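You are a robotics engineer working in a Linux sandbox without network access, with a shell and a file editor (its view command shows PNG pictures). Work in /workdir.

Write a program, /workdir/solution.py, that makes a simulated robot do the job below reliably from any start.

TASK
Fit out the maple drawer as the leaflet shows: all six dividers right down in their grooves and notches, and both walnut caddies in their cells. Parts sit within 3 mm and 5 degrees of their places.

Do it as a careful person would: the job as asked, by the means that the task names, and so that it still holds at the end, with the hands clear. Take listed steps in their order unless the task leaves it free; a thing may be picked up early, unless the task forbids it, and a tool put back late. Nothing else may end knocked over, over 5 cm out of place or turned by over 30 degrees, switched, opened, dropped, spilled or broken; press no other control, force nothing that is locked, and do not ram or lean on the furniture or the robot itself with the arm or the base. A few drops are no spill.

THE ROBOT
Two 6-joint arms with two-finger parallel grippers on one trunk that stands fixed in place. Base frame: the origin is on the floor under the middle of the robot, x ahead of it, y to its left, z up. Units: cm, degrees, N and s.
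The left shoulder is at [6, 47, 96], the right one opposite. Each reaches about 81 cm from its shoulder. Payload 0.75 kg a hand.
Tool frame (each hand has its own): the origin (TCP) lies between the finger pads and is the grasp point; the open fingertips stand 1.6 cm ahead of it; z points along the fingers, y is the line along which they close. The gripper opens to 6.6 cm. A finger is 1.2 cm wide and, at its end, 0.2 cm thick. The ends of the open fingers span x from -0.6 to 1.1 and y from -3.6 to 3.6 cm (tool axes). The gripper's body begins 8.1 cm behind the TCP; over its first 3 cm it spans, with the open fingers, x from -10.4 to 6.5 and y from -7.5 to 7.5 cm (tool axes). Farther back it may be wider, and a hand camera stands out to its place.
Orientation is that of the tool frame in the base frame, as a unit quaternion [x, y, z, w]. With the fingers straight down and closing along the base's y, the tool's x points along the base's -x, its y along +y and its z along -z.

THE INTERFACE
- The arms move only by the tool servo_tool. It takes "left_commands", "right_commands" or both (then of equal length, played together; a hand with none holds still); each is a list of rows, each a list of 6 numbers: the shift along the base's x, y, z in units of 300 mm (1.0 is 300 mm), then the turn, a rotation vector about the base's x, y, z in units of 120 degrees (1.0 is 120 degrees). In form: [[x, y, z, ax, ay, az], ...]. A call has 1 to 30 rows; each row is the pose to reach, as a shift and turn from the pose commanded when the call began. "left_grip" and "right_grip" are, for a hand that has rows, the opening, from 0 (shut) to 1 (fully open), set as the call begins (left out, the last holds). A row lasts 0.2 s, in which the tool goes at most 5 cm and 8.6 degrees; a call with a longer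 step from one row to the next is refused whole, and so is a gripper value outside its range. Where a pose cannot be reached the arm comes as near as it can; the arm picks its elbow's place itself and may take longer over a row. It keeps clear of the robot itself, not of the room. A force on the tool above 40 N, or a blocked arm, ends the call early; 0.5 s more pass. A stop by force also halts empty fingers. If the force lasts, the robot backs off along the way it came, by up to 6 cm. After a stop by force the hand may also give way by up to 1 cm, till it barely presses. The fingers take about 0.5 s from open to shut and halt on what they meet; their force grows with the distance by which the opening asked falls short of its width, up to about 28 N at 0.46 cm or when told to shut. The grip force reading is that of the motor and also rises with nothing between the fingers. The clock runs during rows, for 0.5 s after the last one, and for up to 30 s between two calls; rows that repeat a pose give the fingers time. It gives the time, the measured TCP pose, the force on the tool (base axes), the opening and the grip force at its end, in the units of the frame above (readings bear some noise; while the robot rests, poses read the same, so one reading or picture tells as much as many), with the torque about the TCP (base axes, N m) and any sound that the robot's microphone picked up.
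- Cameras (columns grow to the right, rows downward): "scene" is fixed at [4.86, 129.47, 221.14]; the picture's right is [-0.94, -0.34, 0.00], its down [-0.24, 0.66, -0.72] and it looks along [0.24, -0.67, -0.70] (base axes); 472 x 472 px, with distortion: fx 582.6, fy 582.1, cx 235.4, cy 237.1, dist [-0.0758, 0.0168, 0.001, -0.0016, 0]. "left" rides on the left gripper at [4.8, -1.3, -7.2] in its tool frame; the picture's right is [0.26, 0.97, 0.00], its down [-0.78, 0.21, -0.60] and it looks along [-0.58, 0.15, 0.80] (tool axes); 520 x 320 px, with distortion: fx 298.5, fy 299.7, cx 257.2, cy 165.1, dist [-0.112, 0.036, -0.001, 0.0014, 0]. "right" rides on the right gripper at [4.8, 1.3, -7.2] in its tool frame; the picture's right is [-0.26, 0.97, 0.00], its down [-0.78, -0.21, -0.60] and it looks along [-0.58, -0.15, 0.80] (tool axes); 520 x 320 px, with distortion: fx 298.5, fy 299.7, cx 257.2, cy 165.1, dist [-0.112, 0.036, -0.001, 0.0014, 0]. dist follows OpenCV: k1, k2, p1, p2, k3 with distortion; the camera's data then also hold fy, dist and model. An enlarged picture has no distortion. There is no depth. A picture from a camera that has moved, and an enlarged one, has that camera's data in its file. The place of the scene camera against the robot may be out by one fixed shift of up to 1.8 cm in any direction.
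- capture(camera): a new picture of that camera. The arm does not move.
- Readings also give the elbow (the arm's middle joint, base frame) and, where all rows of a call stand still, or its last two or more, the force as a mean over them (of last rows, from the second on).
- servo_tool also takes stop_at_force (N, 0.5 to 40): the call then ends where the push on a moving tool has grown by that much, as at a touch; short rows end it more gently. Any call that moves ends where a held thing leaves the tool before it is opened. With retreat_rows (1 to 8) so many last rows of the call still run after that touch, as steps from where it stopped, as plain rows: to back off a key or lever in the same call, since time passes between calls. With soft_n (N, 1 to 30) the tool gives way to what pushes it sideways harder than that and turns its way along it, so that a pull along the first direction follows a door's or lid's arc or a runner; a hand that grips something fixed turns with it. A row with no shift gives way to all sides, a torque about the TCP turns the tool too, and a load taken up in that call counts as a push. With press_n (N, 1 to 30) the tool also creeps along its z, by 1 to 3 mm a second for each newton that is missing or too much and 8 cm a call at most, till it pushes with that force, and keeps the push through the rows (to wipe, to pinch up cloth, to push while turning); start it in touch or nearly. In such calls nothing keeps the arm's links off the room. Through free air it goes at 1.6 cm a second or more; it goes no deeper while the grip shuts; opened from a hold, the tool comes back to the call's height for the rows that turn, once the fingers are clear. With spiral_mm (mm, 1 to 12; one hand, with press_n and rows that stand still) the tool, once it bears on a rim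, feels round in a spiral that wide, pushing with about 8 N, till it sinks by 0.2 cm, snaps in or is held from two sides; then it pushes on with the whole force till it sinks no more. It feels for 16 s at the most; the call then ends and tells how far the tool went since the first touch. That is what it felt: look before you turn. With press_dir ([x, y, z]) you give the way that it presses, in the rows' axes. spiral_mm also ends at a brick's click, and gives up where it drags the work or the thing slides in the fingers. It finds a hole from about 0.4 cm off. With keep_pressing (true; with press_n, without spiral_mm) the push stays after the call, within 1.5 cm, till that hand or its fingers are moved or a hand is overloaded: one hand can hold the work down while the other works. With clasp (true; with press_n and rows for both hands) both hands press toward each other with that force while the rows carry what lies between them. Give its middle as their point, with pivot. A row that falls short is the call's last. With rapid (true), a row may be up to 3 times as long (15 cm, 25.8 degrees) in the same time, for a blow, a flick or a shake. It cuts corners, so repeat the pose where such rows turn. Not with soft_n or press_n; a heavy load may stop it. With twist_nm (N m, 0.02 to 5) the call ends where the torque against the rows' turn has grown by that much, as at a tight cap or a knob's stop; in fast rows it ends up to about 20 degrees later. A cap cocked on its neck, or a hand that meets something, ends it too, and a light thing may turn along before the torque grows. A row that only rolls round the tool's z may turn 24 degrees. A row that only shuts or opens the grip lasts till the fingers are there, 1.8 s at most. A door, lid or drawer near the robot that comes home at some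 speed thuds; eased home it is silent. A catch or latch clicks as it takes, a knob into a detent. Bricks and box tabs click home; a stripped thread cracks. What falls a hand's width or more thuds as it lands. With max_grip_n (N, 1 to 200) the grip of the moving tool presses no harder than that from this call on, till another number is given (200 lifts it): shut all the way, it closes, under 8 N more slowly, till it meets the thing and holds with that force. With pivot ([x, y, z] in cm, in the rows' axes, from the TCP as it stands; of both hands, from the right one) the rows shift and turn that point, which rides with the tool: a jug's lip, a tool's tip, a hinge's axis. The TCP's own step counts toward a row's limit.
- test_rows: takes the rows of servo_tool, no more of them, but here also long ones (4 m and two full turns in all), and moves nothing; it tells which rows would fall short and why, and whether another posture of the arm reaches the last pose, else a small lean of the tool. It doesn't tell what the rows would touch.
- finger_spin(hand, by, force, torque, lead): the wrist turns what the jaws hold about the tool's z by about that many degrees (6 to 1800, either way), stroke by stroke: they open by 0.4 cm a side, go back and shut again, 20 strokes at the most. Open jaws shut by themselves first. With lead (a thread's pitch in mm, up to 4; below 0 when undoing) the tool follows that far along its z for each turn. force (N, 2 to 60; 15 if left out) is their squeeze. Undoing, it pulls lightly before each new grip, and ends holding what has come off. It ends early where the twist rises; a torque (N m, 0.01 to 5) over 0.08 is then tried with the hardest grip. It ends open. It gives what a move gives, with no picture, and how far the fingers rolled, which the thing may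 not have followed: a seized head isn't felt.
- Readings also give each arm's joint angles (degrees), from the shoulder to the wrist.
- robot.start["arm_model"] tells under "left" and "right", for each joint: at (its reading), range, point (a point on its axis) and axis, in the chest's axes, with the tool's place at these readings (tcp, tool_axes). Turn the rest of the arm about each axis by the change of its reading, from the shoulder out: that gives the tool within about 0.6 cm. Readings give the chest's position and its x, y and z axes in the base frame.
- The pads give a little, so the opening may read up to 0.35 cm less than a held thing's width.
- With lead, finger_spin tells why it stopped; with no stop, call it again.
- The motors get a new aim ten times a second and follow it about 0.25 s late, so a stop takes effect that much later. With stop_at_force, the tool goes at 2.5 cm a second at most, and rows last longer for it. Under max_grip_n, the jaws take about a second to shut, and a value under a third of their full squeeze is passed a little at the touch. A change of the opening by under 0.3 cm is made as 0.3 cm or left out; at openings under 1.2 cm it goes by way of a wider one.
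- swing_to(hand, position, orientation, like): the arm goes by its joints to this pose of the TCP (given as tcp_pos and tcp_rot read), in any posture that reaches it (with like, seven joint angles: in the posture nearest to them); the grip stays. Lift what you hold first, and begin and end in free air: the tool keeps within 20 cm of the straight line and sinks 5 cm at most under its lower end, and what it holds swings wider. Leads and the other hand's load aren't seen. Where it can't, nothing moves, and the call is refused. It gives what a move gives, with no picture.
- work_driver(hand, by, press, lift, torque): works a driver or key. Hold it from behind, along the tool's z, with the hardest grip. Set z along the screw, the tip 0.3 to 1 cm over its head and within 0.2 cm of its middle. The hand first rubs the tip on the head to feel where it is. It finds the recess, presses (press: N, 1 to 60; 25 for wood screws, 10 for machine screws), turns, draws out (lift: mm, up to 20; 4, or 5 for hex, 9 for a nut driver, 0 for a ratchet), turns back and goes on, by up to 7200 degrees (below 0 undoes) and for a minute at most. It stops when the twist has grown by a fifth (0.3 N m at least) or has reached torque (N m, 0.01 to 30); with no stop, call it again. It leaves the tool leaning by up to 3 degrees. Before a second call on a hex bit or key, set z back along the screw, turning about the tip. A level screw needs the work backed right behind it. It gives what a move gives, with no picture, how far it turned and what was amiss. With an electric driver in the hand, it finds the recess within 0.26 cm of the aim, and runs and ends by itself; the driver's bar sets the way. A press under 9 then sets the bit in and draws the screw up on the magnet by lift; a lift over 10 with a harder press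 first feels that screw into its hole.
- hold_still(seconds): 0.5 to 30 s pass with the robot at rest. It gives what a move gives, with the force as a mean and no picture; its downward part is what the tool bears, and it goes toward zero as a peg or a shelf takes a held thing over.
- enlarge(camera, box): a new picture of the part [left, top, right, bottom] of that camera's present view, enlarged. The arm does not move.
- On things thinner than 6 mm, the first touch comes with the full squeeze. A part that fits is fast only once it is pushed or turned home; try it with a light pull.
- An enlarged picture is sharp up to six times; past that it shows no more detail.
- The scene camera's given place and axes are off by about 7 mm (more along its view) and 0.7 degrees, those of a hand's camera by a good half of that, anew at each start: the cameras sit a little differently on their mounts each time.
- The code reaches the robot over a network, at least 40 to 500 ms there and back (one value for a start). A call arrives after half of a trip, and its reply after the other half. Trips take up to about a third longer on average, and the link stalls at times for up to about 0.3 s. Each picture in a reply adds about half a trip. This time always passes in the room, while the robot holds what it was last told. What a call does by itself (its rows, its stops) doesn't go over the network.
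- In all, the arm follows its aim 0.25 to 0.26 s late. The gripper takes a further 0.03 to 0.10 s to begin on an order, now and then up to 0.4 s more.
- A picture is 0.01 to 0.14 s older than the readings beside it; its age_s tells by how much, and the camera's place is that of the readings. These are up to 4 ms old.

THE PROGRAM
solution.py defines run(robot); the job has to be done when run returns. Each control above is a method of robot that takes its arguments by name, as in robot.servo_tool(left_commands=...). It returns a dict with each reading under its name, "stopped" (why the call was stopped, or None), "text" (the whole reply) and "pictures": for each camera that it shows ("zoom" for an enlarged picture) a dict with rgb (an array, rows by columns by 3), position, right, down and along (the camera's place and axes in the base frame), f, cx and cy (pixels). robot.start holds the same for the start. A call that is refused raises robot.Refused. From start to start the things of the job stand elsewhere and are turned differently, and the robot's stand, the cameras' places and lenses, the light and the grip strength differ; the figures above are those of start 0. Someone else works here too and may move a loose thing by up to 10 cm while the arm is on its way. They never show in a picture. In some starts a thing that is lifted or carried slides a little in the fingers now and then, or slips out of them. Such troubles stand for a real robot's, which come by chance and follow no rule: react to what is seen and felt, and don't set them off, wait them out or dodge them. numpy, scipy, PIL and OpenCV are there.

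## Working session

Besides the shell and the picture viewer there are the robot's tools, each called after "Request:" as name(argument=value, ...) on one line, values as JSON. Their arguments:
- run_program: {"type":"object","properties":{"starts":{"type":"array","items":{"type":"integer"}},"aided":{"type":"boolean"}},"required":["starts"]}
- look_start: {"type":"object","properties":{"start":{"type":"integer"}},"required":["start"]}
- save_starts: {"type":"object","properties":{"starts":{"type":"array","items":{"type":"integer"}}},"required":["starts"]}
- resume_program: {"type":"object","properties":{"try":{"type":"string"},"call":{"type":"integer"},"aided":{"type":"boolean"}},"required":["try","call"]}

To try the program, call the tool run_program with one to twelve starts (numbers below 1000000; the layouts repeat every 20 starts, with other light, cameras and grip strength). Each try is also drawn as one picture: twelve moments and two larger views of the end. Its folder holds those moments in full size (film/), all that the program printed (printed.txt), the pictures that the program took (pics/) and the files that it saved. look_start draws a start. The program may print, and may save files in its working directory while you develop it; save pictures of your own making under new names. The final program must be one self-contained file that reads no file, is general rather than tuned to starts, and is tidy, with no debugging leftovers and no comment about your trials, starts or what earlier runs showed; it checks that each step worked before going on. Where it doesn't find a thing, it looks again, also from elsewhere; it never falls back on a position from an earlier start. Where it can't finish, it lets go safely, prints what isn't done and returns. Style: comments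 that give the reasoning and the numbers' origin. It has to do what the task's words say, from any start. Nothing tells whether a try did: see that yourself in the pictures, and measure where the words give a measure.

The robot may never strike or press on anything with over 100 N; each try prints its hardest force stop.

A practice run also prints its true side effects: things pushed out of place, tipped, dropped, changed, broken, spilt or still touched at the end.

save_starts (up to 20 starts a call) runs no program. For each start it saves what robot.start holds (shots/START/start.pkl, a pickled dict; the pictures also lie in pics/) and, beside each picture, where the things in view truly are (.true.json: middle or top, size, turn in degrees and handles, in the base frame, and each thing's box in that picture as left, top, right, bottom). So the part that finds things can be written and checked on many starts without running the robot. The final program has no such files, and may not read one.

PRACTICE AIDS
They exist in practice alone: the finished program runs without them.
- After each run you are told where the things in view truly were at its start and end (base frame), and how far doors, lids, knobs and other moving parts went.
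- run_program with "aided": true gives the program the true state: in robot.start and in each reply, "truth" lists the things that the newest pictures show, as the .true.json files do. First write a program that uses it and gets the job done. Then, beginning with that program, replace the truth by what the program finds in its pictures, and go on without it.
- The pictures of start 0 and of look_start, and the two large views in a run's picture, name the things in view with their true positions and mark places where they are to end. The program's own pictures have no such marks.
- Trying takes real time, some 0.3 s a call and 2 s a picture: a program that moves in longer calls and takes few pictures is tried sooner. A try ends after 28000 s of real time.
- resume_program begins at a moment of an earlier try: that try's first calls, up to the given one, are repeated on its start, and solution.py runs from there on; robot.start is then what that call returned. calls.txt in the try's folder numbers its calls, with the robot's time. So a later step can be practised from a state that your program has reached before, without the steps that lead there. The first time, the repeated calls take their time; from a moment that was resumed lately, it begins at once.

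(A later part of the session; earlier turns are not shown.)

Request:
run_program(starts=[20,31,26,37,27,32], aided=true)

```text
start 20: the program ran to its end; ended at 130 s after 54 calls; force stops 0; side effects: none; picture: runs/013_start20/film.png
truly, at the start (base frame, cm): four-notch divider middle [51.5, 21.0, 77.7], turned 0.0 degrees; long two-notch divider middle [51.5, 26.5, 77.7], turned 0.0 degrees; cross divider middle [51.5, -24.0, 77.7], turned 0.0 degrees; short divider middle [51.5, -35.0, 77.7], turned 0.0 degrees; walnut caddy middle [46.6, 38.0, 78.0], turned 57.0 degrees; cross divider middle [51.5, -29.5, 77.7], turned 0.0 degrees; short divider middle [51.5, -40.5, 77.7], turned 0.0 degrees; walnut caddy middle [62.0, 35.3, 78.0], turned -86.0 degrees; maple drawer middle [51.5, -1.5, 78.4], turned -90.0 degrees; drawer kit board middle [51.5, -1.5, 75.2], turned -90.0 degrees
truly, at the end (base frame, cm): four-notch divider middle [51.5, 21.0, 77.7], turned 0.0 degrees; long two-notch divider middle [51.5, 26.5, 77.7], turned 0.0 degrees; cross divider middle [51.5, -24.0, 77.7], turned 0.0 degrees; short divider middle [51.5, -35.0, 77.7], turned 0.0 degrees; walnut caddy middle [46.6, 38.0, 78.0], turned 57.0 degrees; cross divider middle [51.5, -29.5, 77.7], turned 0.0 degrees; short divider middle [51.5, -40.5, 77.7], turned 0.0 degrees; walnut caddy middle [62.0, 35.3, 78.0], turned -86.0 degrees; polishing cloth middle [69.9, 52.5, 76.6], its own corners [[75.7, 60.1, 74.4], [71.5, 50.5, 74.2], [60.4, 59.9, 74.4], [80.0, 47.7, 75.1]], 21% lying open
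29 sho!:0.85/4 sho:0.82/17 0.1s
  look 6 call 22 left f273 blur 1 dra:0.78/12 two:0.75/34 fou:0.77/71 0.1s
  look 7 call 25 left f273 blur 1 dra:0.84/77 cro:0.84/13 cro:0.84/32 sho!:0.64/6 sho:0.85/19 0.1s
  look 8 call 27 left f273 blur 1 dra:0.83/26 cro:0.67/11 cro:0.74/13 0.1s
  look 9 call 30 right f273 blur 45 dra:0.84/48 two:0.81/44 fou!:0.85/5 cro:0.84/54 cro:0.84/57 sho:0.85/26 sho!:0.85/3 0.5s
  look 10 call 33 right f273 blur 18 dra:0.86/25 two:0.77/26 fou:0.72/30 cro:0.84/51 cro:0.86/53 sho:0.83/22 sho:0.86/20 0.5s
  look 11 call 36 right f273 blur 6 dra:0.86/30 two!:0.84/7 fou:0.84/31 cro:0.85/58 cro:0.85/52 sho:0.83/34 sho:0.64/12 0.1s
  look 12 call 39 right f273 blur 1 dra:0.86/40 two!:0.38/6 fou:0.81/24 cro:0.82/33 cro!:0.86/5 0.1s
  look 13 call 41 right f273 blur 1 dra:0.86/63 two:0.78/56 fou:0.77/33 cro:0.87/25 cro:0.87/12 0.1s
  look 14 call 44 right f273 blur 1 dra:0.83/28 two:0.81/31 fou:0.71/8 cro:0.82/52 cro:0.78/14 0.1s
  look 15 call 47 right f273 blur 1 dra:0.86/38 two!:0.86/2 fou:0.79/15 cro:0.87/40 cro!:0.87/5 0.1s
  look 16 call 52 left f273 blur 1 two:0.77/69 fou:0.84/88 0.1s
  look 17 call 54 left f273 blur 1 dra!:0.00/2 two:0.80/52 fou:0.74/64 cro!:0.00/1 0.1s
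   colour 226.92131441337176 [63.33 34.65 74.94 -8.13 -9.87  0.35]
  look 18 call 54 scene f1018 blur 1 two:0.85/117 fou:0.86/86 cad:0.64/139 0.1s
  look 19 call 54 pinned f273 blur 0 two:0.77/69 fou:0.84/88 cad:0.54/116 0.1s
  look 20 call 54 pinned f273 blur 0 dra!:0.00/2 two:0.84/44 fou:0.74/64 cro!:0.00/1 cro!:0.00/1 cad!:0.48/89 0.2s
   edges True [ 63.7   34.71  75.86  -6.8  -14.89   2.32]
   colour 102.6013759955418 [ 47.32  37.28  74.48  -5.15  -4.95 -32.42]
  look 21 call 54 scene f1018 blur 0 two:0.86/115 fou:0.86/85 cad:0.64/132 cad:0.62/108 0.1s
  look 22 call 54 pinned f273 blur 0 two:0.78/69 fou:0.84/88 cad:0.59/101 cad:0.58/111 0.1s
  look 23 call 54 pinned f273 blur 0 dra!:0.00/2 two:0.84/43 fou:0.73/64 cro!:0.00/1 cro!:0.00/1 cad!:0.44/91 cad:0.59/97 0.2s
   edges True [ 47.14  37.99  74.75   0.46   2.4  -32.89]
checkpoint 0 at call 54
Traceback (most recent call last):
  File "solution.py", line 1572, in run
    try: main(rec)
         ~~~~^^^^^
  File "solution.py", line 1584, in main
    w.fit_in(w.parts[k],goals[k])
    ~~~~~~~~^^^^^^^^^^^^^^^^^^^^^
  File "solution.py", line 1491, in fit_in
    raise Trouble(f'no hand reaches the {part.name}')
<run_path>.Trouble: no hand reaches the two-notch divider
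TROUBLE no hand reaches the two-notch divider

start 31: the program ran to its end; ended at 559 s after 347 calls; force stops 0; side effects: insert stub1 is still touched; picture: runs/013_start31/film.png
truly, at the start (base frame, cm): four-notch divider middle [36.5, 16.0, 77.7], turned 0.0 degrees; long two-notch divider middle [36.5, 21.5, 77.7], turned 0.0 degrees; cross divider middle [36.5, -29.0, 77.7], turned 0.0 degrees; short divider middle [36.5, -40.0, 77.7], turned 0.0 degrees; walnut caddy middle [30.2, 33.9, 78.0], turned -71.0 degrees; cross divider middle [36.5, -34.5, 77.7], turned 0.0 degrees; short divider middle [36.5, -45.5, 77.7], turned 0.0 degrees; walnut caddy middle [41.9, 33.4, 78.0], turned 142.0 degrees; maple drawer middle [36.5, -6.5, 78.4], turned -90.0 degrees; drawer kit board middle [36.5, -6.5, 75.2], turned -90.0 degrees; drawer leaflet middle [70.1, -22.1, 87.3], turned -104.0 degrees
truly, at the end (base frame, cm): four-notch divider middle [32.4, -6.4, 78.3], turned -90.0 degrees; long two-notch divider middle [42.5, -6.4, 78.3], turned 90.0 degrees; cross divider middle [36.4, -1.3, 78.3], turned 0.0 degrees; short divider middle [28.9, 3.8, 78.3], turned 1.0 degrees; walnut caddy middle [30.2, 33.9, 78.0], turned -71.0 degrees; cross divider middle [36.4, -11.5, 78.3], turned 0.0 degrees; short divider middle [29.0, -16.3, 84.0], turned -1.0 degrees; walnut caddy middle [41.9, 33.4, 78.0], turned 142.0 degrees; maple drawer middle [36.5, -6.5, 78.4], turned -90.0 degrees; drawer kit board middle [36.5, -6.5, 75.2], turned -90.0 degrees; drawer leaflet middle [70.1, -22.1, 87.3], turned -104.0 degrees
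 -5.4 -5.5 -> s -2.1 y  0.0  0.2 d -5.6 -5.6 lean 8.6 [0.2  4.21] [28.9, -16.4, 84.8] -1.0 0 [82.3, 87.3]
  look 161 call 334 left f558 blur 0 dra:0.83/28 two:0.68/37 fou:0.55/53 cro:0.62/43 sho:0.81/85 0.3s
  look 162 call 335 scene f2694 blur 0 dra!:0.87/7 two:0.71/45 fou!:0.09/9 cro!:0.31/40 cro:0.83/21 sho!:0.27/12 0.1s
@    5.0  5.0 -1.7  0.0 | s -3.3 y -0.9 -0.8 d  2.2  1.5 -> s -2.4 y -0.9 -1.0 d  1.3  2.7 lean 9.9 [0.2  4.23] [29.0, -16.3, 84.0] 0.0 1 [81.4, 86.6]
  look 163 call 337 left f535 blur 0 dra:0.81/29 two:0.69/35 fou:0.59/55 cro:0.64/40 sho:0.82/84 0.3s
  look 164 call 338 scene f2666 blur 0 dra:0.87/8 two:0.74/48 fou!:0.00/10 cro!:0.29/46 cro:0.83/23 sho!:0.21/11 0.2s
@   -5.5 -5.5 -1.7  0.0 | s -2.4 y -0.7 -0.8 d -5.9 -6.2 -> s -2.6 y -0.5 -0.6 d -6.0 -6.5 lean 9.8 [0.19 4.21] [29.0, -16.3, 84.8] -1.0 0 [82.3, 87.3]
  look 165 call 340 left f558 blur 0 dra:0.78/32 two:0.67/36 fou:0.60/55 cro:0.63/43 sho:0.81/86 0.3s
  look 166 call 341 scene f2666 blur 0 dra:0.87/8 two:0.73/45 fou!:0.08/8 cro!:0.30/41 cro:0.84/22 sho!:0.29/11 0.2s
@    5.0  5.0 -1.7  0.0 | s -2.6 y -0.7 -0.6 d  1.7  1.2 -> s -1.9 y -0.7 -0.7 d  1.3  2.6 lean 10.7 [0.19 4.27] [28.9, -16.3, 84.0] -1.0 1 [81.5, 86.6]
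  look 167 call 343 left f535 blur 0 dra:0.80/29 two:0.71/35 fou:0.60/54 cro:0.63/40 sho:0.81/86 0.3s
  look 168 call 344 scene f2666 blur 0 dra:0.87/8 two:0.71/49 fou!:0.00/11 cro!:0.26/46 cro:0.77/25 sho!:0.23/11 0.2s
@   -5.5 -5.5 -1.7  0.0 | s -1.3 y -0.6 -1.1 d -7.2 -7.4 -> s -1.6 y -0.4 -0.8 d -7.2 -7.7 lean 10.6 [0.17 4.25] [28.9, -16.3, 84.9] -1.0 0 [82.4, 87.5]
  look 169 call 346 left f558 blur 0 dra:0.81/30 two:0.72/37 fou:0.66/53 cro:0.62/43 sho:0.80/85 0.3s
  look 170 call 347 scene f2694 blur 0 dra!:0.87/7 two:0.72/47 fou!:0.00/7 cro!:0.27/39 cro:0.86/22 sho!:0.22/12 0.1s
@    5.0  5.0 -1.7  0.0 | s -3.0 y -0.9 -0.7 d  1.9  1.2 -> s -2.5 y -0.9 -0.8 d  1.6  2.5 lean 11.5 [0.15 4.3 ] [29.0, -16.3, 84.0] -1.0 1 [81.5, 86.6]
Traceback (most recent call last):
  File "solution.py", line 1572, in run
    try: main(rec)
         ~~~~^^^^^
  File "solution.py", line 1584, in main
    w.fit_in(w.parts[k],goals[k])
    ~~~~~~~~^^^^^^^^^^^^^^^^^^^^^
  File "solution.py", line 1496, in fit_in
    Insertion(self, arm, place).run()
    ~~~~~~~~~~~~~~~~~~~~~~~~~~~~~~~^^
  File "solution.py", line 1462, in run
    raise Trouble(f'the {self.part.name} does not go in')
<run_path>.Trouble: the short divider does not go in
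TROUBLE the short divider does not go in

start 26: the program ran to its end; ended at 9 s after 6 calls; force stops 0; side effects: none; picture: runs/013_start26/film.png
truly, at the start (base frame, cm): four-notch divider middle [36.5, 36.0, 77.7], turned 0.0 degrees; long two-notch divider middle [36.5, 41.5, 77.7], turned 0.0 degrees; cross divider middle [36.5, -9.0, 77.7], turned 0.0 degrees; short divider middle [36.5, -20.0, 77.7], turned 0.0 degrees; walnut caddy middle [30.1, 49.4, 78.0], turned 45.0 degrees; cross divider middle [36.5, -14.5, 77.7], turned 0.0 degrees; short divider middle [36.5, -25.5, 77.7], turned 0.0 degrees; walnut caddy middle [44.2, 54.5, 78.0], turned -80.0 degrees; maple drawer middle [36.5, 13.5, 78.4], turned -90.0 degrees; drawer kit board middle [36.5, 13.5, 75.2], turned -90.0 degrees; drawer leaflet middle [68.9, 8.3, 87.3], turned -97.0 degrees
truly, at the end (base frame, cm): four-notch divider middle [36.5, 36.0, 77.7], turned 0.0 degrees; long two-notch divider middle [36.5, 41.5, 77.7], turned 0.0 degrees; cross divider middle [36.5, -9.0, 77.7], turned 0.0 degrees; short divider middle [36.5, -20.0, 77.7], turned 0.0 degrees; walnut caddy middle [30.1, 49.4, 78.0], turned 45.0 degrees; cross divider middle [36.5, -14.5, 77.7], turned 0.0 degrees; short divider middle [36.5, -25.5, 77.7], turned 0.0 degrees; walnut caddy middle [44.2, 54.5, 78.0], turned -80.0 degrees; purple t-shirt middle [53.7, -45.8, 78.4], its own corners (two of the hem, then the upper outer ends) [[54.5, -55.2, 74.3], [51.9, -44.8, 74.2], [66.6, -53.9, 75.2], [47.8, -52.7, 74.1]], the middle of its top edge [56.9, -34.8, 74.5], 12% lying open; polishing cloth middle [54.9, 67.5, 76.6], its own corners [[60.7, 75.1, 74.4], [56.5, 65.5, 74.2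], [45.4, 74.9, 74.4], [65.0, 62.7, 75.1]], 21% lying open
  look 1 call 6 scene f620 blur 18 dra!:0.00/20 two!:0.03/55 fou!:0.04/50 cro!:0.00/39 cro!:0.03/39 sho!:0.03/24 sho!:0.31/20 0.6s
kit False [103.44 -21.99  75.18  -0.    -0.     0.09]
Traceback (most recent call last):
  File "solution.py", line 1572, in run
    try: main(rec)
         ~~~~^^^^^
  File "solution.py", line 1578, in main
    for a in w.arms: w.calibrate(a)
                     ~~~~~~~~~~~^^^
  File "solution.py", line 1088, in calibrate
    raise Trouble(f'the {arm.name} camera does not find the drawer')
<run_path>.Trouble: the left camera does not find the drawer
TROUBLE the left camera does not find the drawer

start 37: the program ran to its end; ended at 949 s after 491 calls; force stops 0; side effects: none; picture: runs/013_start37/film.png
truly, at the start (base frame, cm): four-notch divider middle [41.5, 36.0, 77.7], turned 0.0 degrees; long two-notch divider middle [41.5, 41.5, 77.7], turned 0.0 degrees; cross divider middle [41.5, -9.0, 77.7], turned 0.0 degrees; short divider middle [41.5, -20.0, 77.7], turned 0.0 degrees; walnut caddy middle [37.1, 57.4, 78.0], turned -34.0 degrees; cross divider middle [41.5, -14.5, 77.7], turned 0.0 degrees; short divider middle [41.5, -25.5, 77.7], turned 0.0 degrees; walnut caddy middle [53.1, 52.4, 78.0], turned -96.0 degrees; maple drawer middle [41.5, 13.5, 78.4], turned -90.0 degrees; drawer kit board middle [41.5, 13.5, 75.2], turned -90.0 degrees; drawer leaflet middle [71.8, 22.0, 87.3], turned -82.0 degrees
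truly, at the end (base frame, cm): four-notch divider middle [37.5, 13.5, 78.3], turned -90.0 degrees; long two-notch divider middle [47.6, 13.4, 78.3], turned -90.0 degrees; cross divider middle [41.6, 18.6, 78.3], turned 0.0 degrees; short divider middle [34.0, 23.7, 78.3], turned 0.0 degrees; walnut caddy middle [50.7, 23.7, 78.6], turned -90.0 degrees; cross divider middle [41.6, 8.4, 78.3], turned 0.0 degrees; short divider middle [34.0, 3.3, 78.3], turned 0.0 degrees; walnut caddy middle [50.9, 3.2, 78.6], turned 91.0 degrees; purple t-shirt middle [58.7, -45.8, 78.4], its own corners (two of the hem, then the upper outer ends) [[59.5, -55.2, 74.3], [56.9, -44.8, 74.2], [71.6, -53.9, 75.2], [52.8, -52.7, 74.1]], the middle of its top edge [61.9, -34.8, 74.5], 12% lying open; polishing cloth middle [59.9, 67.5, 76.6], its own corners [[65.7, 75.1, 74.4], [61.5, 65.5, 74.2], [50.4, 74.9, 74.4], [70.0, 62.7, 75.1]], 21% lying open
-0.2 y -0.5 -0.5 d -4.6 -4.7 lean 0.0 [0.38 4.81] [50.8, 23.7, 84.9] -90.0 0 [82.1, 87.8]
  look 213 call 467 right f559 blur 1 dra!:0.50/25 two:0.79/55 cro:0.73/24 cad:0.68/214 0.5s
  look 214 call 468 scene f2176 blur 0 dra:0.63/9 fou:0.63/10 cro:0.80/10 cro!:0.86/6 sho:0.83/12 cad:0.63/50 0.1s
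@    4.2  4.2 -0.7  0.0 | s -1.1 y  0.4  0.4 d  4.1  4.0 -> s -0.6 y  0.3  0.3 d  4.3  4.3 lean -0.1 [0.34 4.83] [50.7, 23.7, 84.1] -90.0 0 [81.2, 86.9]
@    4.2  4.2  1.9  0.0 | s  1.6 y -0.6 -0.5 d  2.5  2.7 ->  lean -0.1 [0.34 4.83] 
  look 215 call 471 right f590 blur 1 dra!:0.45/30 two:0.81/59 cro:0.74/26 cad:0.80/154 0.5s
  look 216 call 472 scene f2176 blur 0 dra:0.53/10 two!:0.00/1 fou:0.71/10 cro:0.86/10 cro:0.86/12 sho:0.80/12 cad!:0.82/6 cad:0.64/33 0.1s
@   17.0 17.0  1.5  0.0 | s  1.3 y  0.3  0.2 d 16.6 16.7 -> s  1.1 y  0.2  0.0 d 16.5 16.4 lean -0.0 [0.35 4.81] [50.9, 23.7, 82.8] -90.0 0 [80.0, 85.7]
  look 217 call 474 right f684 blur 1 dra!:0.36/33 two:0.78/70 cro:0.78/29 cad:0.79/169 0.5s
  look 218 call 475 scene f2182 blur 0 dra!:0.47/10 two:0.62/8 fou:0.64/13 cro:0.76/14 cro:0.85/21 sho:0.86/12 cad:0.85/32 cad:0.71/16 0.1s
@   43.0 43.0  0.0  0.0 | s  0.6 y -0.6 -0.6 d 42.4 42.6 -> s  0.7 y -0.6 -0.6 d 42.5 42.6 lean 0.1 [0.34 4.81] [50.8, 23.7, 80.3] -90.0 1 [77.4, 83.1]
  look 219 call 477 right f719 blur 1 dra!:0.34/34 two:0.81/75 cro:0.74/34 cad:0.70/163 0.5s
  look 220 call 478 scene f2180 blur 0 dra!:0.39/10 two:0.75/10 fou:0.72/16 cro:0.64/18 cro:0.84/21 sho:0.85/11 cad:0.85/35 cad:0.56/15 0.2s
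   centre [ 0.54 -0.62  0.  ]
  look 221 call 480 right f746 blur 1 dra!:0.38/36 two:0.78/78 cro:0.75/33 cad:0.69/143 0.5s
  look 222 call 481 scene f2180 blur 0 dra:0.53/10 two:0.78/12 fou:0.65/19 cro:0.76/21 cro:0.86/23 sho:0.83/13 cad:0.76/41 cad!:0.55/6 0.1s
@   59.5 59.5  0.0  0.0 | s  0.3 y -0.0 -0.1 d 57.9 58.4 -> s  0.3 y -0.0 -0.1 d 57.9 58.4 lean -0.1 [0.33 4.83] [50.8, 23.7, 78.7] -90.0 1 [75.8, 81.6]
  look 223 call 486 right f741 blur 1 dra!:0.43/36 two:0.83/79 cro:0.71/36 cad:0.67/212 0.6s
  look 224 call 487 scene f2182 blur 0 dra!:0.49/11 two:0.70/13 fou:0.68/18 cro:0.69/22 cro:0.84/23 sho:0.87/13 cad:0.75/41 cad:0.64/36 0.2s
  look 225 call 488 left f273 blur 1 dra:0.74/11 two:0.76/32 cro:0.76/13 cro!:0.87/5 cad:0.53/179 0.1s
   left at [-1.47 -0.1  -0.59  0.62  0.35  0.48]
[[-0.03  0.05 -0.12  0.14  0.21  0.01]
 [ 0.06 -0.1   0.1  -0.09  0.28 -0.05]]
[[ 0.05  0.04 -0.13 -0.14  0.21  0.13]
 [-0.05 -0.01  0.12  0.12  0.16  0.13]]

start 27: the program ran to its end; ended at 1142 s after 541 calls; force stops 0; side effects: none; picture: runs/013_start27/film.png
truly, at the start (base frame, cm): four-notch divider middle [41.5, 31.0, 77.7], turned 0.0 degrees; long two-notch divider middle [41.5, 36.5, 77.7], turned 0.0 degrees; cross divider middle [41.5, -14.0, 77.7], turned 0.0 degrees; short divider middle [41.5, -25.0, 77.7], turned 0.0 degrees; walnut caddy middle [34.8, 53.2, 77.9], turned 75.0 degrees; cross divider middle [41.5, -19.5, 77.7], turned 0.0 degrees; short divider middle [41.5, -30.5, 77.7], turned 0.0 degrees; walnut caddy middle [49.5, 48.6, 78.0], turned 16.0 degrees; maple drawer middle [41.5, 8.5, 78.4], turned -90.0 degrees; drawer kit board middle [41.5, 8.5, 75.2], turned -90.0 degrees; drawer leaflet middle [74.2,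 4.2, 87.3], turned -93.0 degrees
truly, at the end (base frame, cm): four-notch divider middle [37.4, 8.4, 78.3], turned -90.0 degrees; long two-notch divider middle [47.6, 8.5, 78.3], turned -90.0 degrees; cross divider middle [41.5, 13.5, 78.3], turned 0.0 degrees; short divider middle [34.0, 18.6, 78.3], turned 0.0 degrees; walnut caddy middle [50.8, 19.0, 78.6], turned 90.0 degrees; cross divider middle [41.5, 3.3, 78.3], turned 0.0 degrees; walnut caddy middle [50.9, -2.1, 78.6], turned -91.0 degrees; purple t-shirt middle [58.7, -50.8, 78.4], its own corners (two of the hem, then the upper outer ends) [[59.5, -60.2, 74.3], [56.9, -49.8, 74.2], [71.6, -58.9, 75.2], [52.8, -57.7, 74.1]], the middle of its top edge [61.9, -39.8, 74.5], 12% lying open; polishing cloth middle [59.9, 62.5, 76.6], its own corners [[65.7, 70.1, 74.4], [61.5, 60.5, 74.2], [50.4, 69.9, 74.4], [70.0, 57.7, 75.1]], 21% lying open
0.57/35 two:0.77/49 cro:0.64/40 cad:0.61/302 0.3s
  look 240 call 515 scene f2888 blur 0 two!:0.57/3 cro:0.83/15 cad:0.86/19 cad:0.72/73 0.1s
@   -5.5 -5.5 -0.7  0.0 | s -0.2 y -0.3 -0.4 d -5.5 -5.4 -> s -0.2 y -0.1 -0.2 d -5.2 -4.9 lean -9.5 [0.35 4.68] [50.7, 18.7, 85.0] 90.0 0 [82.2, 87.8]
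  look 241 call 517 right f622 blur 1 dra:0.59/33 two:0.74/64 cro:0.64/38 cad:0.64/277 0.3s
  look 242 call 518 scene f2885 blur 0 two!:0.87/5 cro:0.84/16 cad:0.87/23 cad:0.70/68 0.1s
@    4.2  4.2 -0.7  0.0 | s -0.9 y -0.4 -0.2 d  3.4  3.4 -> s -0.7 y -0.2  0.1 d  3.3  3.4 lean -9.7 [0.34 4.67] [50.7, 18.7, 84.2] 90.0 0 [81.4, 87.0]
@    4.2  4.2  1.9  0.0 | s  1.0 y -1.0 -1.2 d  3.9  3.8 ->  lean -9.7 [0.34 4.67] 
  look 243 call 521 right f630 blur 1 dra:0.51/37 two!:0.43/76 cro:0.64/39 cad:0.68/246 0.5s
  look 244 call 522 scene f2916 blur 0 two:0.77/9 cro:0.84/16 cad:0.87/27 cad:0.76/64 0.1s
@   17.0 17.0  1.5  0.0 | s -1.1 y  0.0  0.1 d 14.9 14.4 -> s -1.6 y -0.7 -0.6 d 14.3 13.4 lean -9.2 [0.35 4.6 ] [50.7, 18.7, 83.1] 90.0 1 [80.3, 85.9]
  look 245 call 524 right f719 blur 1 dra:0.54/39 two:0.72/104 cro:0.69/52 cad:0.62/209 0.4s
  look 246 call 525 scene f2890 blur 0 dra!:0.00/2 two:0.70/17 cro:0.87/9 cro:0.84/15 cad:0.86/29 cad:0.56/22 0.1s
@   43.0 43.0  0.0  0.0 | s -0.5 y  0.2  0.3 d 44.5 44.2 -> s -1.9 y -0.3 -0.2 d 44.8 43.7 lean -8.3 [0.41 4.6 ] [50.7, 18.8, 80.0] 90.0 0 [77.2, 82.8]
  look 247 call 527 right f749 blur 1 dra:0.60/43 two:0.72/109 cro:0.70/55 cad:0.64/200 0.3s
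  look 248 call 528 scene f2918 blur 0 two:0.69/20 cro:0.86/8 cro:0.84/20 cad:0.86/30 cad!:0.42/12 0.1s
   centre [0.4  0.34 0.  ]
  look 249 call 530 right f763 blur 1 dra:0.58/42 two:0.71/106 cro:0.63/57 cad:0.64/149 0.3s
  look 250 call 531 scene f2918 blur 0 two:0.69/20 cro:0.87/9 cro:0.84/21 cad:0.86/27 cad!:0.22/9 0.1s
@   59.5 59.5  0.0  0.0 | s -1.2 y  1.5  1.9 d 58.0 57.7 -> s -1.2 y  1.5  1.9 d 58.0 57.7 lean -8.1 [0.41 4.6 ] [50.7, 19.0, 78.7] 90.0 1 [75.8, 81.5]
  look 251 call 536 right f756 blur 1 dra:0.58/40 two:0.75/109 cro:0.65/57 cad:0.71/223 0.4s
  look 252 call 537 scene f2890 blur 0 dra!:0.00/1 two:0.65/22 cro:0.77/9 cro:0.80/24 cad:0.87/29 cad:0.50/20 0.1s
  look 253 call 538 left f273 blur 1 dra:0.83/20 two:0.80/59 cro:0.79/13 cro:0.85/10 cad:0.54/207 0.1s
   left at [-0.92  1.76 -0.46 -0.15  0.97 -0.33]
[[ 0.03 -0.09  0.02  0.06  0.19 -0.04]
 [ 0.02 -0.08  0.08  0.03  0.08  0.07]]
[[-0.04 -0.12  0.09 -0.02  0.24  0.01]
 [ 0.    0.04  0.08 -0.05  0.15 -0.01]]

start 32: the program ran to its end; ended at 1447 s after 887 calls; force stops 0; side effects: none; picture: runs/013_start32/film.png
truly, at the start (base frame, cm): four-notch divider middle [51.5, 21.0, 77.7], turned 0.0 degrees; long two-notch divider middle [51.5, 26.5, 77.7], turned 0.0 degrees; cross divider middle [51.5, -24.0, 77.7], turned 0.0 degrees; short divider middle [51.5, -35.0, 77.7], turned 0.0 degrees; walnut caddy middle [46.9, 44.1, 77.7], turned 120.0 degrees; cross divider middle [51.5, -29.5, 77.7], turned 0.0 degrees; short divider middle [51.5, -40.5, 77.7], turned 0.0 degrees; walnut caddy middle [58.2, 39.0, 78.0], turned -34.0 degrees; maple drawer middle [51.5, -1.5, 78.4], turned -90.0 degrees; drawer kit board middle [51.5, -1.5, 75.2], turned -90.0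 degrees
truly, at the end (base frame, cm): four-notch divider middle [47.5, -1.5, 78.3], turned -90.0 degrees; long two-notch divider middle [57.6, -1.5, 78.3], turned -90.0 degrees; cross divider middle [51.6, 3.6, 78.3], turned 0.0 degrees; short divider middle [44.0, 8.7, 78.3], turned 0.0 degrees; walnut caddy middle [60.9, 8.8, 78.6], turned 90.0 degrees; cross divider middle [51.6, -6.5, 78.3], turned 0.0 degrees; short divider middle [44.0, -11.7, 78.3], turned 0.0 degrees; walnut caddy middle [60.8, -11.8, 78.6], turned 90.0 degrees
61/14 cad:0.73/97 0.1s
@    4.2  4.2 -0.7  0.0 | s -0.6 y -0.1 -0.0 d  6.1  5.9 -> s -0.3 y -0.0 -0.0 d  5.7  6.0 lean 34.4 [0.27 4.76] [60.8, 8.8, 83.8] 90.0 0 [81.0, 86.6]
@    4.2  4.2  1.9  0.0 | s  1.7 y  0.4  0.3 d  3.2  3.2 ->  lean 34.4 [0.27 4.76] 
  look 414 call 865 right f517 blur 1 dra:0.75/41 two:0.72/57 fou!:0.39/3 cro:0.71/86 sho:0.62/11 cad:0.68/126 0.1s
  look 415 call 866 scene f2509 blur 0 dra:0.83/30 two:0.72/22 fou:0.72/8 cro:0.64/26 cro!:0.82/7 sho:0.78/12 cad:0.56/17 cad:0.75/94 0.1s
@   17.0 17.0  1.5  0.0 | s  1.6 y  1.1  0.9 d 16.3 16.0 -> s  1.2 y  0.9  0.7 d 16.3 15.6 lean 35.0 [0.25 4.75] [61.1, 8.9, 82.8] 90.0 1 [80.0, 85.7]
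  look 416 call 868 right f522 blur 1 dra:0.73/21 two:0.54/41 fou!:0.23/3 cro:0.73/91 sho:0.65/11 cad:0.61/98 0.1s
  look 417 call 869 scene f2507 blur 0 dra:0.81/32 two:0.78/12 fou:0.67/12 cro:0.65/30 cro:0.76/24 sho:0.80/12 cad:0.60/87 0.1s
@   43.0 43.0  0.0  0.0 | s -0.4 y  0.0  0.3 d 43.3 43.1 -> s -0.2 y -0.2  0.0 d 45.7 46.2 lean 34.4 [0.29 5.01] [60.9, 8.9, 79.8] 90.0 2 [76.9, 82.7]
  look 418 call 871 right f535 blur 1 dra:0.84/18 two:0.72/37 fou!:0.39/1 cro:0.72/95 sho:0.67/10 cad:0.65/96 0.1s
  look 419 call 872 scene f2507 blur 0 dra:0.81/33 two:0.85/9 fou:0.74/12 cro:0.66/36 cro:0.74/22 sho:0.78/12 cad:0.60/79 0.1s
   centre [ 1.29 -0.05  0.  ]
  look 420 call 874 right f538 blur 1 dra:0.86/16 two:0.74/37 fou!:0.55/1 cro:0.74/94 sho:0.60/11 cad:0.66/101 0.1s
  look 421 call 875 scene f2534 blur 0 dra:0.81/34 two!:0.69/6 fou:0.70/12 cro:0.61/30 cro:0.79/18 sho:0.79/14 cad:0.61/61 0.1s
   centre [0.04 0.29 0.  ]
  look 422 call 877 right f541 blur 1 dra:0.85/15 two:0.70/34 cro:0.76/95 sho:0.70/10 cad:0.62/84 0.1s
  look 423 call 878 scene f2507 blur 0 dra:0.81/31 two!:0.86/4 fou:0.67/12 cro:0.61/29 cro:0.84/19 sho:0.79/12 cad:0.65/68 0.1s
@   59.5 59.5  0.0  0.0 | s  0.2 y -1.1 -0.9 d 57.5 57.3 -> s  0.2 y -1.1 -0.9 d 57.5 57.3 lean 34.7 [0.26 5.02] [60.9, 8.8, 78.6] 90.0 1 [75.8, 81.5]
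  look 424 call 883 right f538 blur 1 dra:0.83/39 two:0.76/64 cro:0.71/95 sho:0.64/10 cad:0.64/137 0.4s
  look 425 call 884 scene f2507 blur 0 dra:0.84/27 two:0.86/28 fou:0.68/12 cro:0.73/46 cro!:0.84/1 sho:0.80/12 cad:0.65/56 0.1s
  look 426 call 885 left f273 blur 2 dra!:0.83/5 cro!:0.72/4 cad:0.65/87 0.1s
   left at [-0.12 -0.95  0.13  0.15  0.7  -0.05]
[[ 0.05 -0.08 -0.07  0.02  0.06 -0.01]
 [ 0.08 -0.    0.01 -0.11  0.28  0.01]]
[[-0.01 -0.04 -0.13 -0.05 -0.13  0.1 ]
 [ 0.07 -0.05  0.01  0.01  0.41 -0.02]]
```

```bash
cd /workdir; grep -v '^  look' runs/013_start31/printed.txt | cut -c1-170 | tail -60
```

```text
   opening 0.49 [ 0.74  0.42  1.41  0.15 -0.1  -0.14]
@   -5.5-16.5 -1.7  0.0 | s -2.4 y  0.3 -0.0 d -3.3-15.4 -> s -2.2 y  0.1 -0.4 d -3.8-15.3 lean -0.1 [0.42 4.03] [36.5, -11.5, 85.0] 0.0 2 [82.0, 88.0]
@    5.5 -5.5 -1.7  0.0 | s -2.0 y -0.5 -0.4 d  6.1 -4.6 -> s -2.5 y -0.5 -0.2 d  6.8 -4.7 lean 0.1 [0.45 4.06] [36.3, -11.6, 83.9] 0.0 2 [80.9, 87.0]
@    5.5 -5.5  0.9  0.0 | s  0.4 y -0.6 -0.6 d  5.4 -6.2 ->  lean 0.1 [0.45 4.06] 
@    6.0  7.0  0.9  0.0 | s  0.1 y  0.5  0.3 d  7.3  8.3 -> s  0.3 y  0.3  0.4 d  7.6  8.6 lean 0.1 [0.43 4.09] [36.5, -11.5, 83.3] 0.0 0 [80.7, 85.8]
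@   17.0 17.0  0.5  0.0 | s -0.5 y -0.6 -0.5 d 18.1 17.4 -> s -0.8 y -0.4 -0.2 d 18.1 17.3 lean 0.1 [0.46 4.09] [36.4, -11.6, 82.3] 0.0 0 [79.8, 84.8]
@   43.0 43.0  0.0  0.0 | s -0.0 y  0.4  1.0 d 42.6 42.7 -> s  0.2 y  0.1  0.5 d 42.2 42.5 lean 0.1 [0.44 4.06] [36.5, -11.5, 79.8] 0.0 0 [77.3, 82.4]
@   59.5 59.5  0.0  0.0 | s -0.6 y -0.2 -0.1 d 57.6 57.4 -> s -0.6 y -0.2 -0.1 d 57.6 57.4 lean 0.2 [0.45 4.06] [36.4, -11.6, 78.3] 0.0 0 [75.8, 80.8]
   left at [-1.15  0.14  0.19 -0.01  0.1  -0.01]
checkpoint 4 at call 227
short divider cost 0.0 right [0.4 0.  4. ] [-7.6 10.2  0.6] 227
   opening 0.49 [ 1.04 -0.03  0.21 -0.06 -0.21 -0.03]
@   -5.5 -5.5 -1.7  0.0 | s -0.0 y -0.1 -0.3 d -1.7 -1.4 -> s  0.3 y  0.2  0.1 d -1.9 -1.5 lean -0.7 [0.5  4.59] [28.9, 3.7, 84.3] 0.0 0 [81.8, 86.8]
@   -5.5 -5.5 -1.7  0.0 | s -2.0 y  1.5  1.4 d -5.5 -5.6 -> s -1.9 y  1.6  1.6 d -5.5 -5.5 lean -0.7 [0.5 4.6] [29.1, 3.6, 84.6] 0.0 0 [82.1, 87.2]
@    5.0  5.0 -1.7  0.0 | s  0.0 y  0.5  0.7 d  4.4  4.7 -> s -0.2 y  0.6  0.8 d  4.8  4.7 lean -0.8 [0.49 4.62] [28.9, 3.7, 83.6] 0.0 0 [81.1, 86.1]
@    5.0  5.0  0.9  0.0 | s  0.5 y  0.2  0.4 d  6.4  6.4 ->  lean -0.8 [0.49 4.62] 
@   17.0 17.0  0.5  0.0 | s  0.5 y  0.6  0.6 d 17.7 17.7 -> s  0.6 y  0.6  0.6 d 17.7 17.9 lean -0.7 [0.48 4.63] [28.8, 3.7, 82.3] 0.0 0 [79.8, 84.8]
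@   43.0 43.0  1.0  0.0 | s  0.4 y -0.4 -0.7 d 36.1 35.9 -> s -0.2 y -0.1 -0.1 d 36.8 34.8 lean -1.8 [0.5  4.59] [28.8, 3.8, 80.5] 1.0 2 [77.9, 83.2]
@   27.0 27.0  1.0  0.0 | s  0.3 y  0.1  0.3 d 27.0 26.9 -> s  0.7 y  0.2  0.3 d 26.8 27.2 lean -1.5 [0.53 4.6 ] [28.8, 3.8, 81.4] 1.0 0 [78.9, 83.9]
@   27.0 27.0  0.9  0.0 | s  0.7 y  0.1 -0.0 d 28.6 28.8 ->  lean -1.5 [0.53 4.6 ] 
@   43.0 43.0  0.9  0.0 | s  0.8 y  0.4  0.5 d 40.9 41.1 -> s  0.8 y  0.7  1.0 d 40.9 41.0 lean -1.5 [0.53 4.6 ] [28.8, 3.7, 80.0] 0.0 1 [77.5, 82.6]
@   59.5 59.5  0.0  0.0 | s  0.8 y  0.1  0.5 d 56.2 57.8 -> s  0.8 y  0.1  0.5 d 56.2 57.8 lean -0.8 [0.56 4.61] [28.9, 3.8, 78.4] 1.0 0 [75.9, 81.0]
   left at [-0.02 -0.05  0.16 -0.84  0.81  0.13]
checkpoint 5 at call 274
short divider cost 1.7 right [0.4 0.  4. ] [ -7.6 -10.2   0.6] 274
   opening 0.48 [ 1.44  0.29  0.49  0.03 -0.15  0.  ]
@   -5.5 -5.5 -1.7  0.0 | s -1.9 y  0.4  0.8 d -6.5 -6.1 -> s -2.1 y  1.1  1.1 d -6.0 -5.8 lean 0.0 [0.47 4.06] [29.0, -16.6, 84.7] 0.0 0 [82.2, 87.2]
@    5.0  5.0 -1.7  0.0 | s -2.7 y  0.2  0.3 d  2.3  1.9 -> s -2.3 y  0.5  0.4 d  1.7  2.3 lean 0.6 [0.46 4.06] [29.1, -16.6, 83.9] 0.0 1 [81.3, 86.5]
@   -5.5 -5.5 -1.7  0.0 | s -2.1 y -1.2 -1.2 d -5.7 -5.6 -> s -2.4 y -0.8 -1.0 d -5.2 -5.0 lean 0.7 [0.42 4.11] [29.1, -16.4, 84.7] 0.0 0 [82.1, 87.2]
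@    5.0  5.0 -1.7  0.0 | s -3.1 y -0.7 -0.7 d  2.5  1.7 -> s -2.2 y -0.4 -0.6 d  0.8  3.5 lean 2.7 [0.38 4.13] [29.1, -16.4, 84.0] 0.0 2 [81.3, 86.6]
@   -5.5 -5.5 -1.7  0.0 | s -1.8 y  0.4  0.1 d -6.2 -6.0 -> s -1.7 y  0.8  0.4 d -6.2 -6.1 lean 2.6 [0.39 4.12] [29.0, -16.5, 84.8] 0.0 0 [82.3, 87.3]
@    5.0  5.0 -1.7  0.0 | s -2.4 y  0.3  0.1 d  2.6  2.3 -> s -2.0 y  0.4  0.1 d  1.2  4.0 lean 4.4 [0.31 4.15] [29.0, -16.5, 83.9] 0.0 2 [81.3, 86.6]
@   -5.5 -5.5 -1.7  0.0 | s -1.2 y  0.8  1.0 d -6.5 -5.9 -> s -0.8 y  1.1  1.3 d -6.4 -5.6 lean 4.6 [0.33 4.16] [28.9, -16.6, 84.8] -1.0 1 [82.2, 87.4]
@    5.0  5.0 -1.7  0.0 | s -2.3 y -1.4 -2.0 d  2.3  1.4 -> s -1.8 y -1.1 -1.8 d  1.3  2.6 lean 5.8 [0.29 4.18] [29.0, -16.3, 84.0] 0.0 1 [81.4, 86.6]
@   -5.5 -5.5 -1.7  0.0 | s -0.9 y  0.2  0.4 d -5.0 -4.9 -> s -0.9 y  0.2  0.4 d -5.2 -4.9 lean 5.9 [0.29 4.17] [28.9, -16.5, 84.7] -1.0 0 [82.2, 87.2]
@    5.0  5.0 -1.7  0.0 | s -3.7 y -0.1  0.2 d  2.6  2.0 -> s -3.0 y  0.1  0.3 d  1.3  3.6 lean 7.6 [0.24 4.2 ] [29.1, -16.5, 84.0] -1.0 2 [81.3, 86.6]
@   -5.5 -5.5 -1.7  0.0 | s -1.6 y -0.7 -1.3 d -4.5 -4.5 -> s -1.4 y -0.5 -1.1 d -4.9 -4.6 lean 7.8 [0.25 4.17] [28.9, -16.3, 84.7] 0.0 0 [82.1, 87.2]
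@    5.0  5.0 -1.7  0.0 | s -5.1 y -1.3 -1.2 d  2.8  1.8 -> s -5.0 y -1.4 -1.1 d  3.3  2.0 lean 7.7 [0.26 4.21] [29.2, -16.3, 83.9] -1.0 1 [81.4, 86.5]
@   -5.5 -5.5 -1.7  0.0 | s -1.2 y  0.9  0.9 d -5.6 -5.4 -> s -1.6 y  1.2  1.3 d -5.5 -5.7 lean 7.4 [0.24 4.2 ] [28.9, -16.5, 84.8] -1.0 0 [82.3, 87.3]
@    5.0  5.0 -1.7  0.0 | s -3.0 y -1.3 -1.0 d  2.0  1.4 -> s -2.1 y -1.1 -1.0 d  1.2  2.6 lean 8.5 [0.24 4.22] [29.0, -16.3, 84.0] 0.0 1 [81.4, 86.6]
@   -5.5 -5.5 -1.7  0.0 | s -1.8 y -0.2 -0.1 d -5.4 -5.5 -> s -2.1 y  0.0  0.2 d -5.6 -5.6 lean 8.6 [0.2  4.21] [28.9, -16.4, 84.8] -1.0 0 [82.3, 87.3]
@    5.0  5.0 -1.7  0.0 | s -3.3 y -0.9 -0.8 d  2.2  1.5 -> s -2.4 y -0.9 -1.0 d  1.3  2.7 lean 9.9 [0.2  4.23] [29.0, -16.3, 84.0] 0.0 1 [81.4, 86.6]
@   -5.5 -5.5 -1.7  0.0 | s -2.4 y -0.7 -0.8 d -5.9 -6.2 -> s -2.6 y -0.5 -0.6 d -6.0 -6.5 lean 9.8 [0.19 4.21] [29.0, -16.3, 84.8] -1.0 0 [82.3, 87.3]
@    5.0  5.0 -1.7  0.0 | s -2.6 y -0.7 -0.6 d  1.7  1.2 -> s -1.9 y -0.7 -0.7 d  1.3  2.6 lean 10.7 [0.19 4.27] [28.9, -16.3, 84.0] -1.0 1 [81.5, 86.6]
@   -5.5 -5.5 -1.7  0.0 | s -1.3 y -0.6 -1.1 d -7.2 -7.4 -> s -1.6 y -0.4 -0.8 d -7.2 -7.7 lean 10.6 [0.17 4.25] [28.9, -16.3, 84.9] -1.0 0 [82.4, 87.5]
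@    5.0  5.0 -1.7  0.0 | s -3.0 y -0.9 -0.7 d  1.9  1.2 -> s -2.5 y -0.9 -0.8 d  1.6  2.5 lean 11.5 [0.15 4.3 ] [29.0, -16.3, 84.0] -1.0 1 [81.5, 86.6]
Traceback (most recent call last):
  File "solution.py", line 1572, in run
    try: main(rec)
         ~~~~^^^^^
  File "solution.py", line 1584, in main
    w.fit_in(w.parts[k],goals[k])
    ~~~~~~~~^^^^^^^^^^^^^^^^^^^^^
  File "solution.py", line 1496, in fit_in
    Insertion(self, arm, place).run()
    ~~~~~~~~~~~~~~~~~~~~~~~~~~~~~~~^^
  File "solution.py", line 1462, in run
    raise Trouble(f'the {self.part.name} does not go in')
<run_path>.Trouble: the short divider does not go in
TROUBLE the short divider does not go in
```

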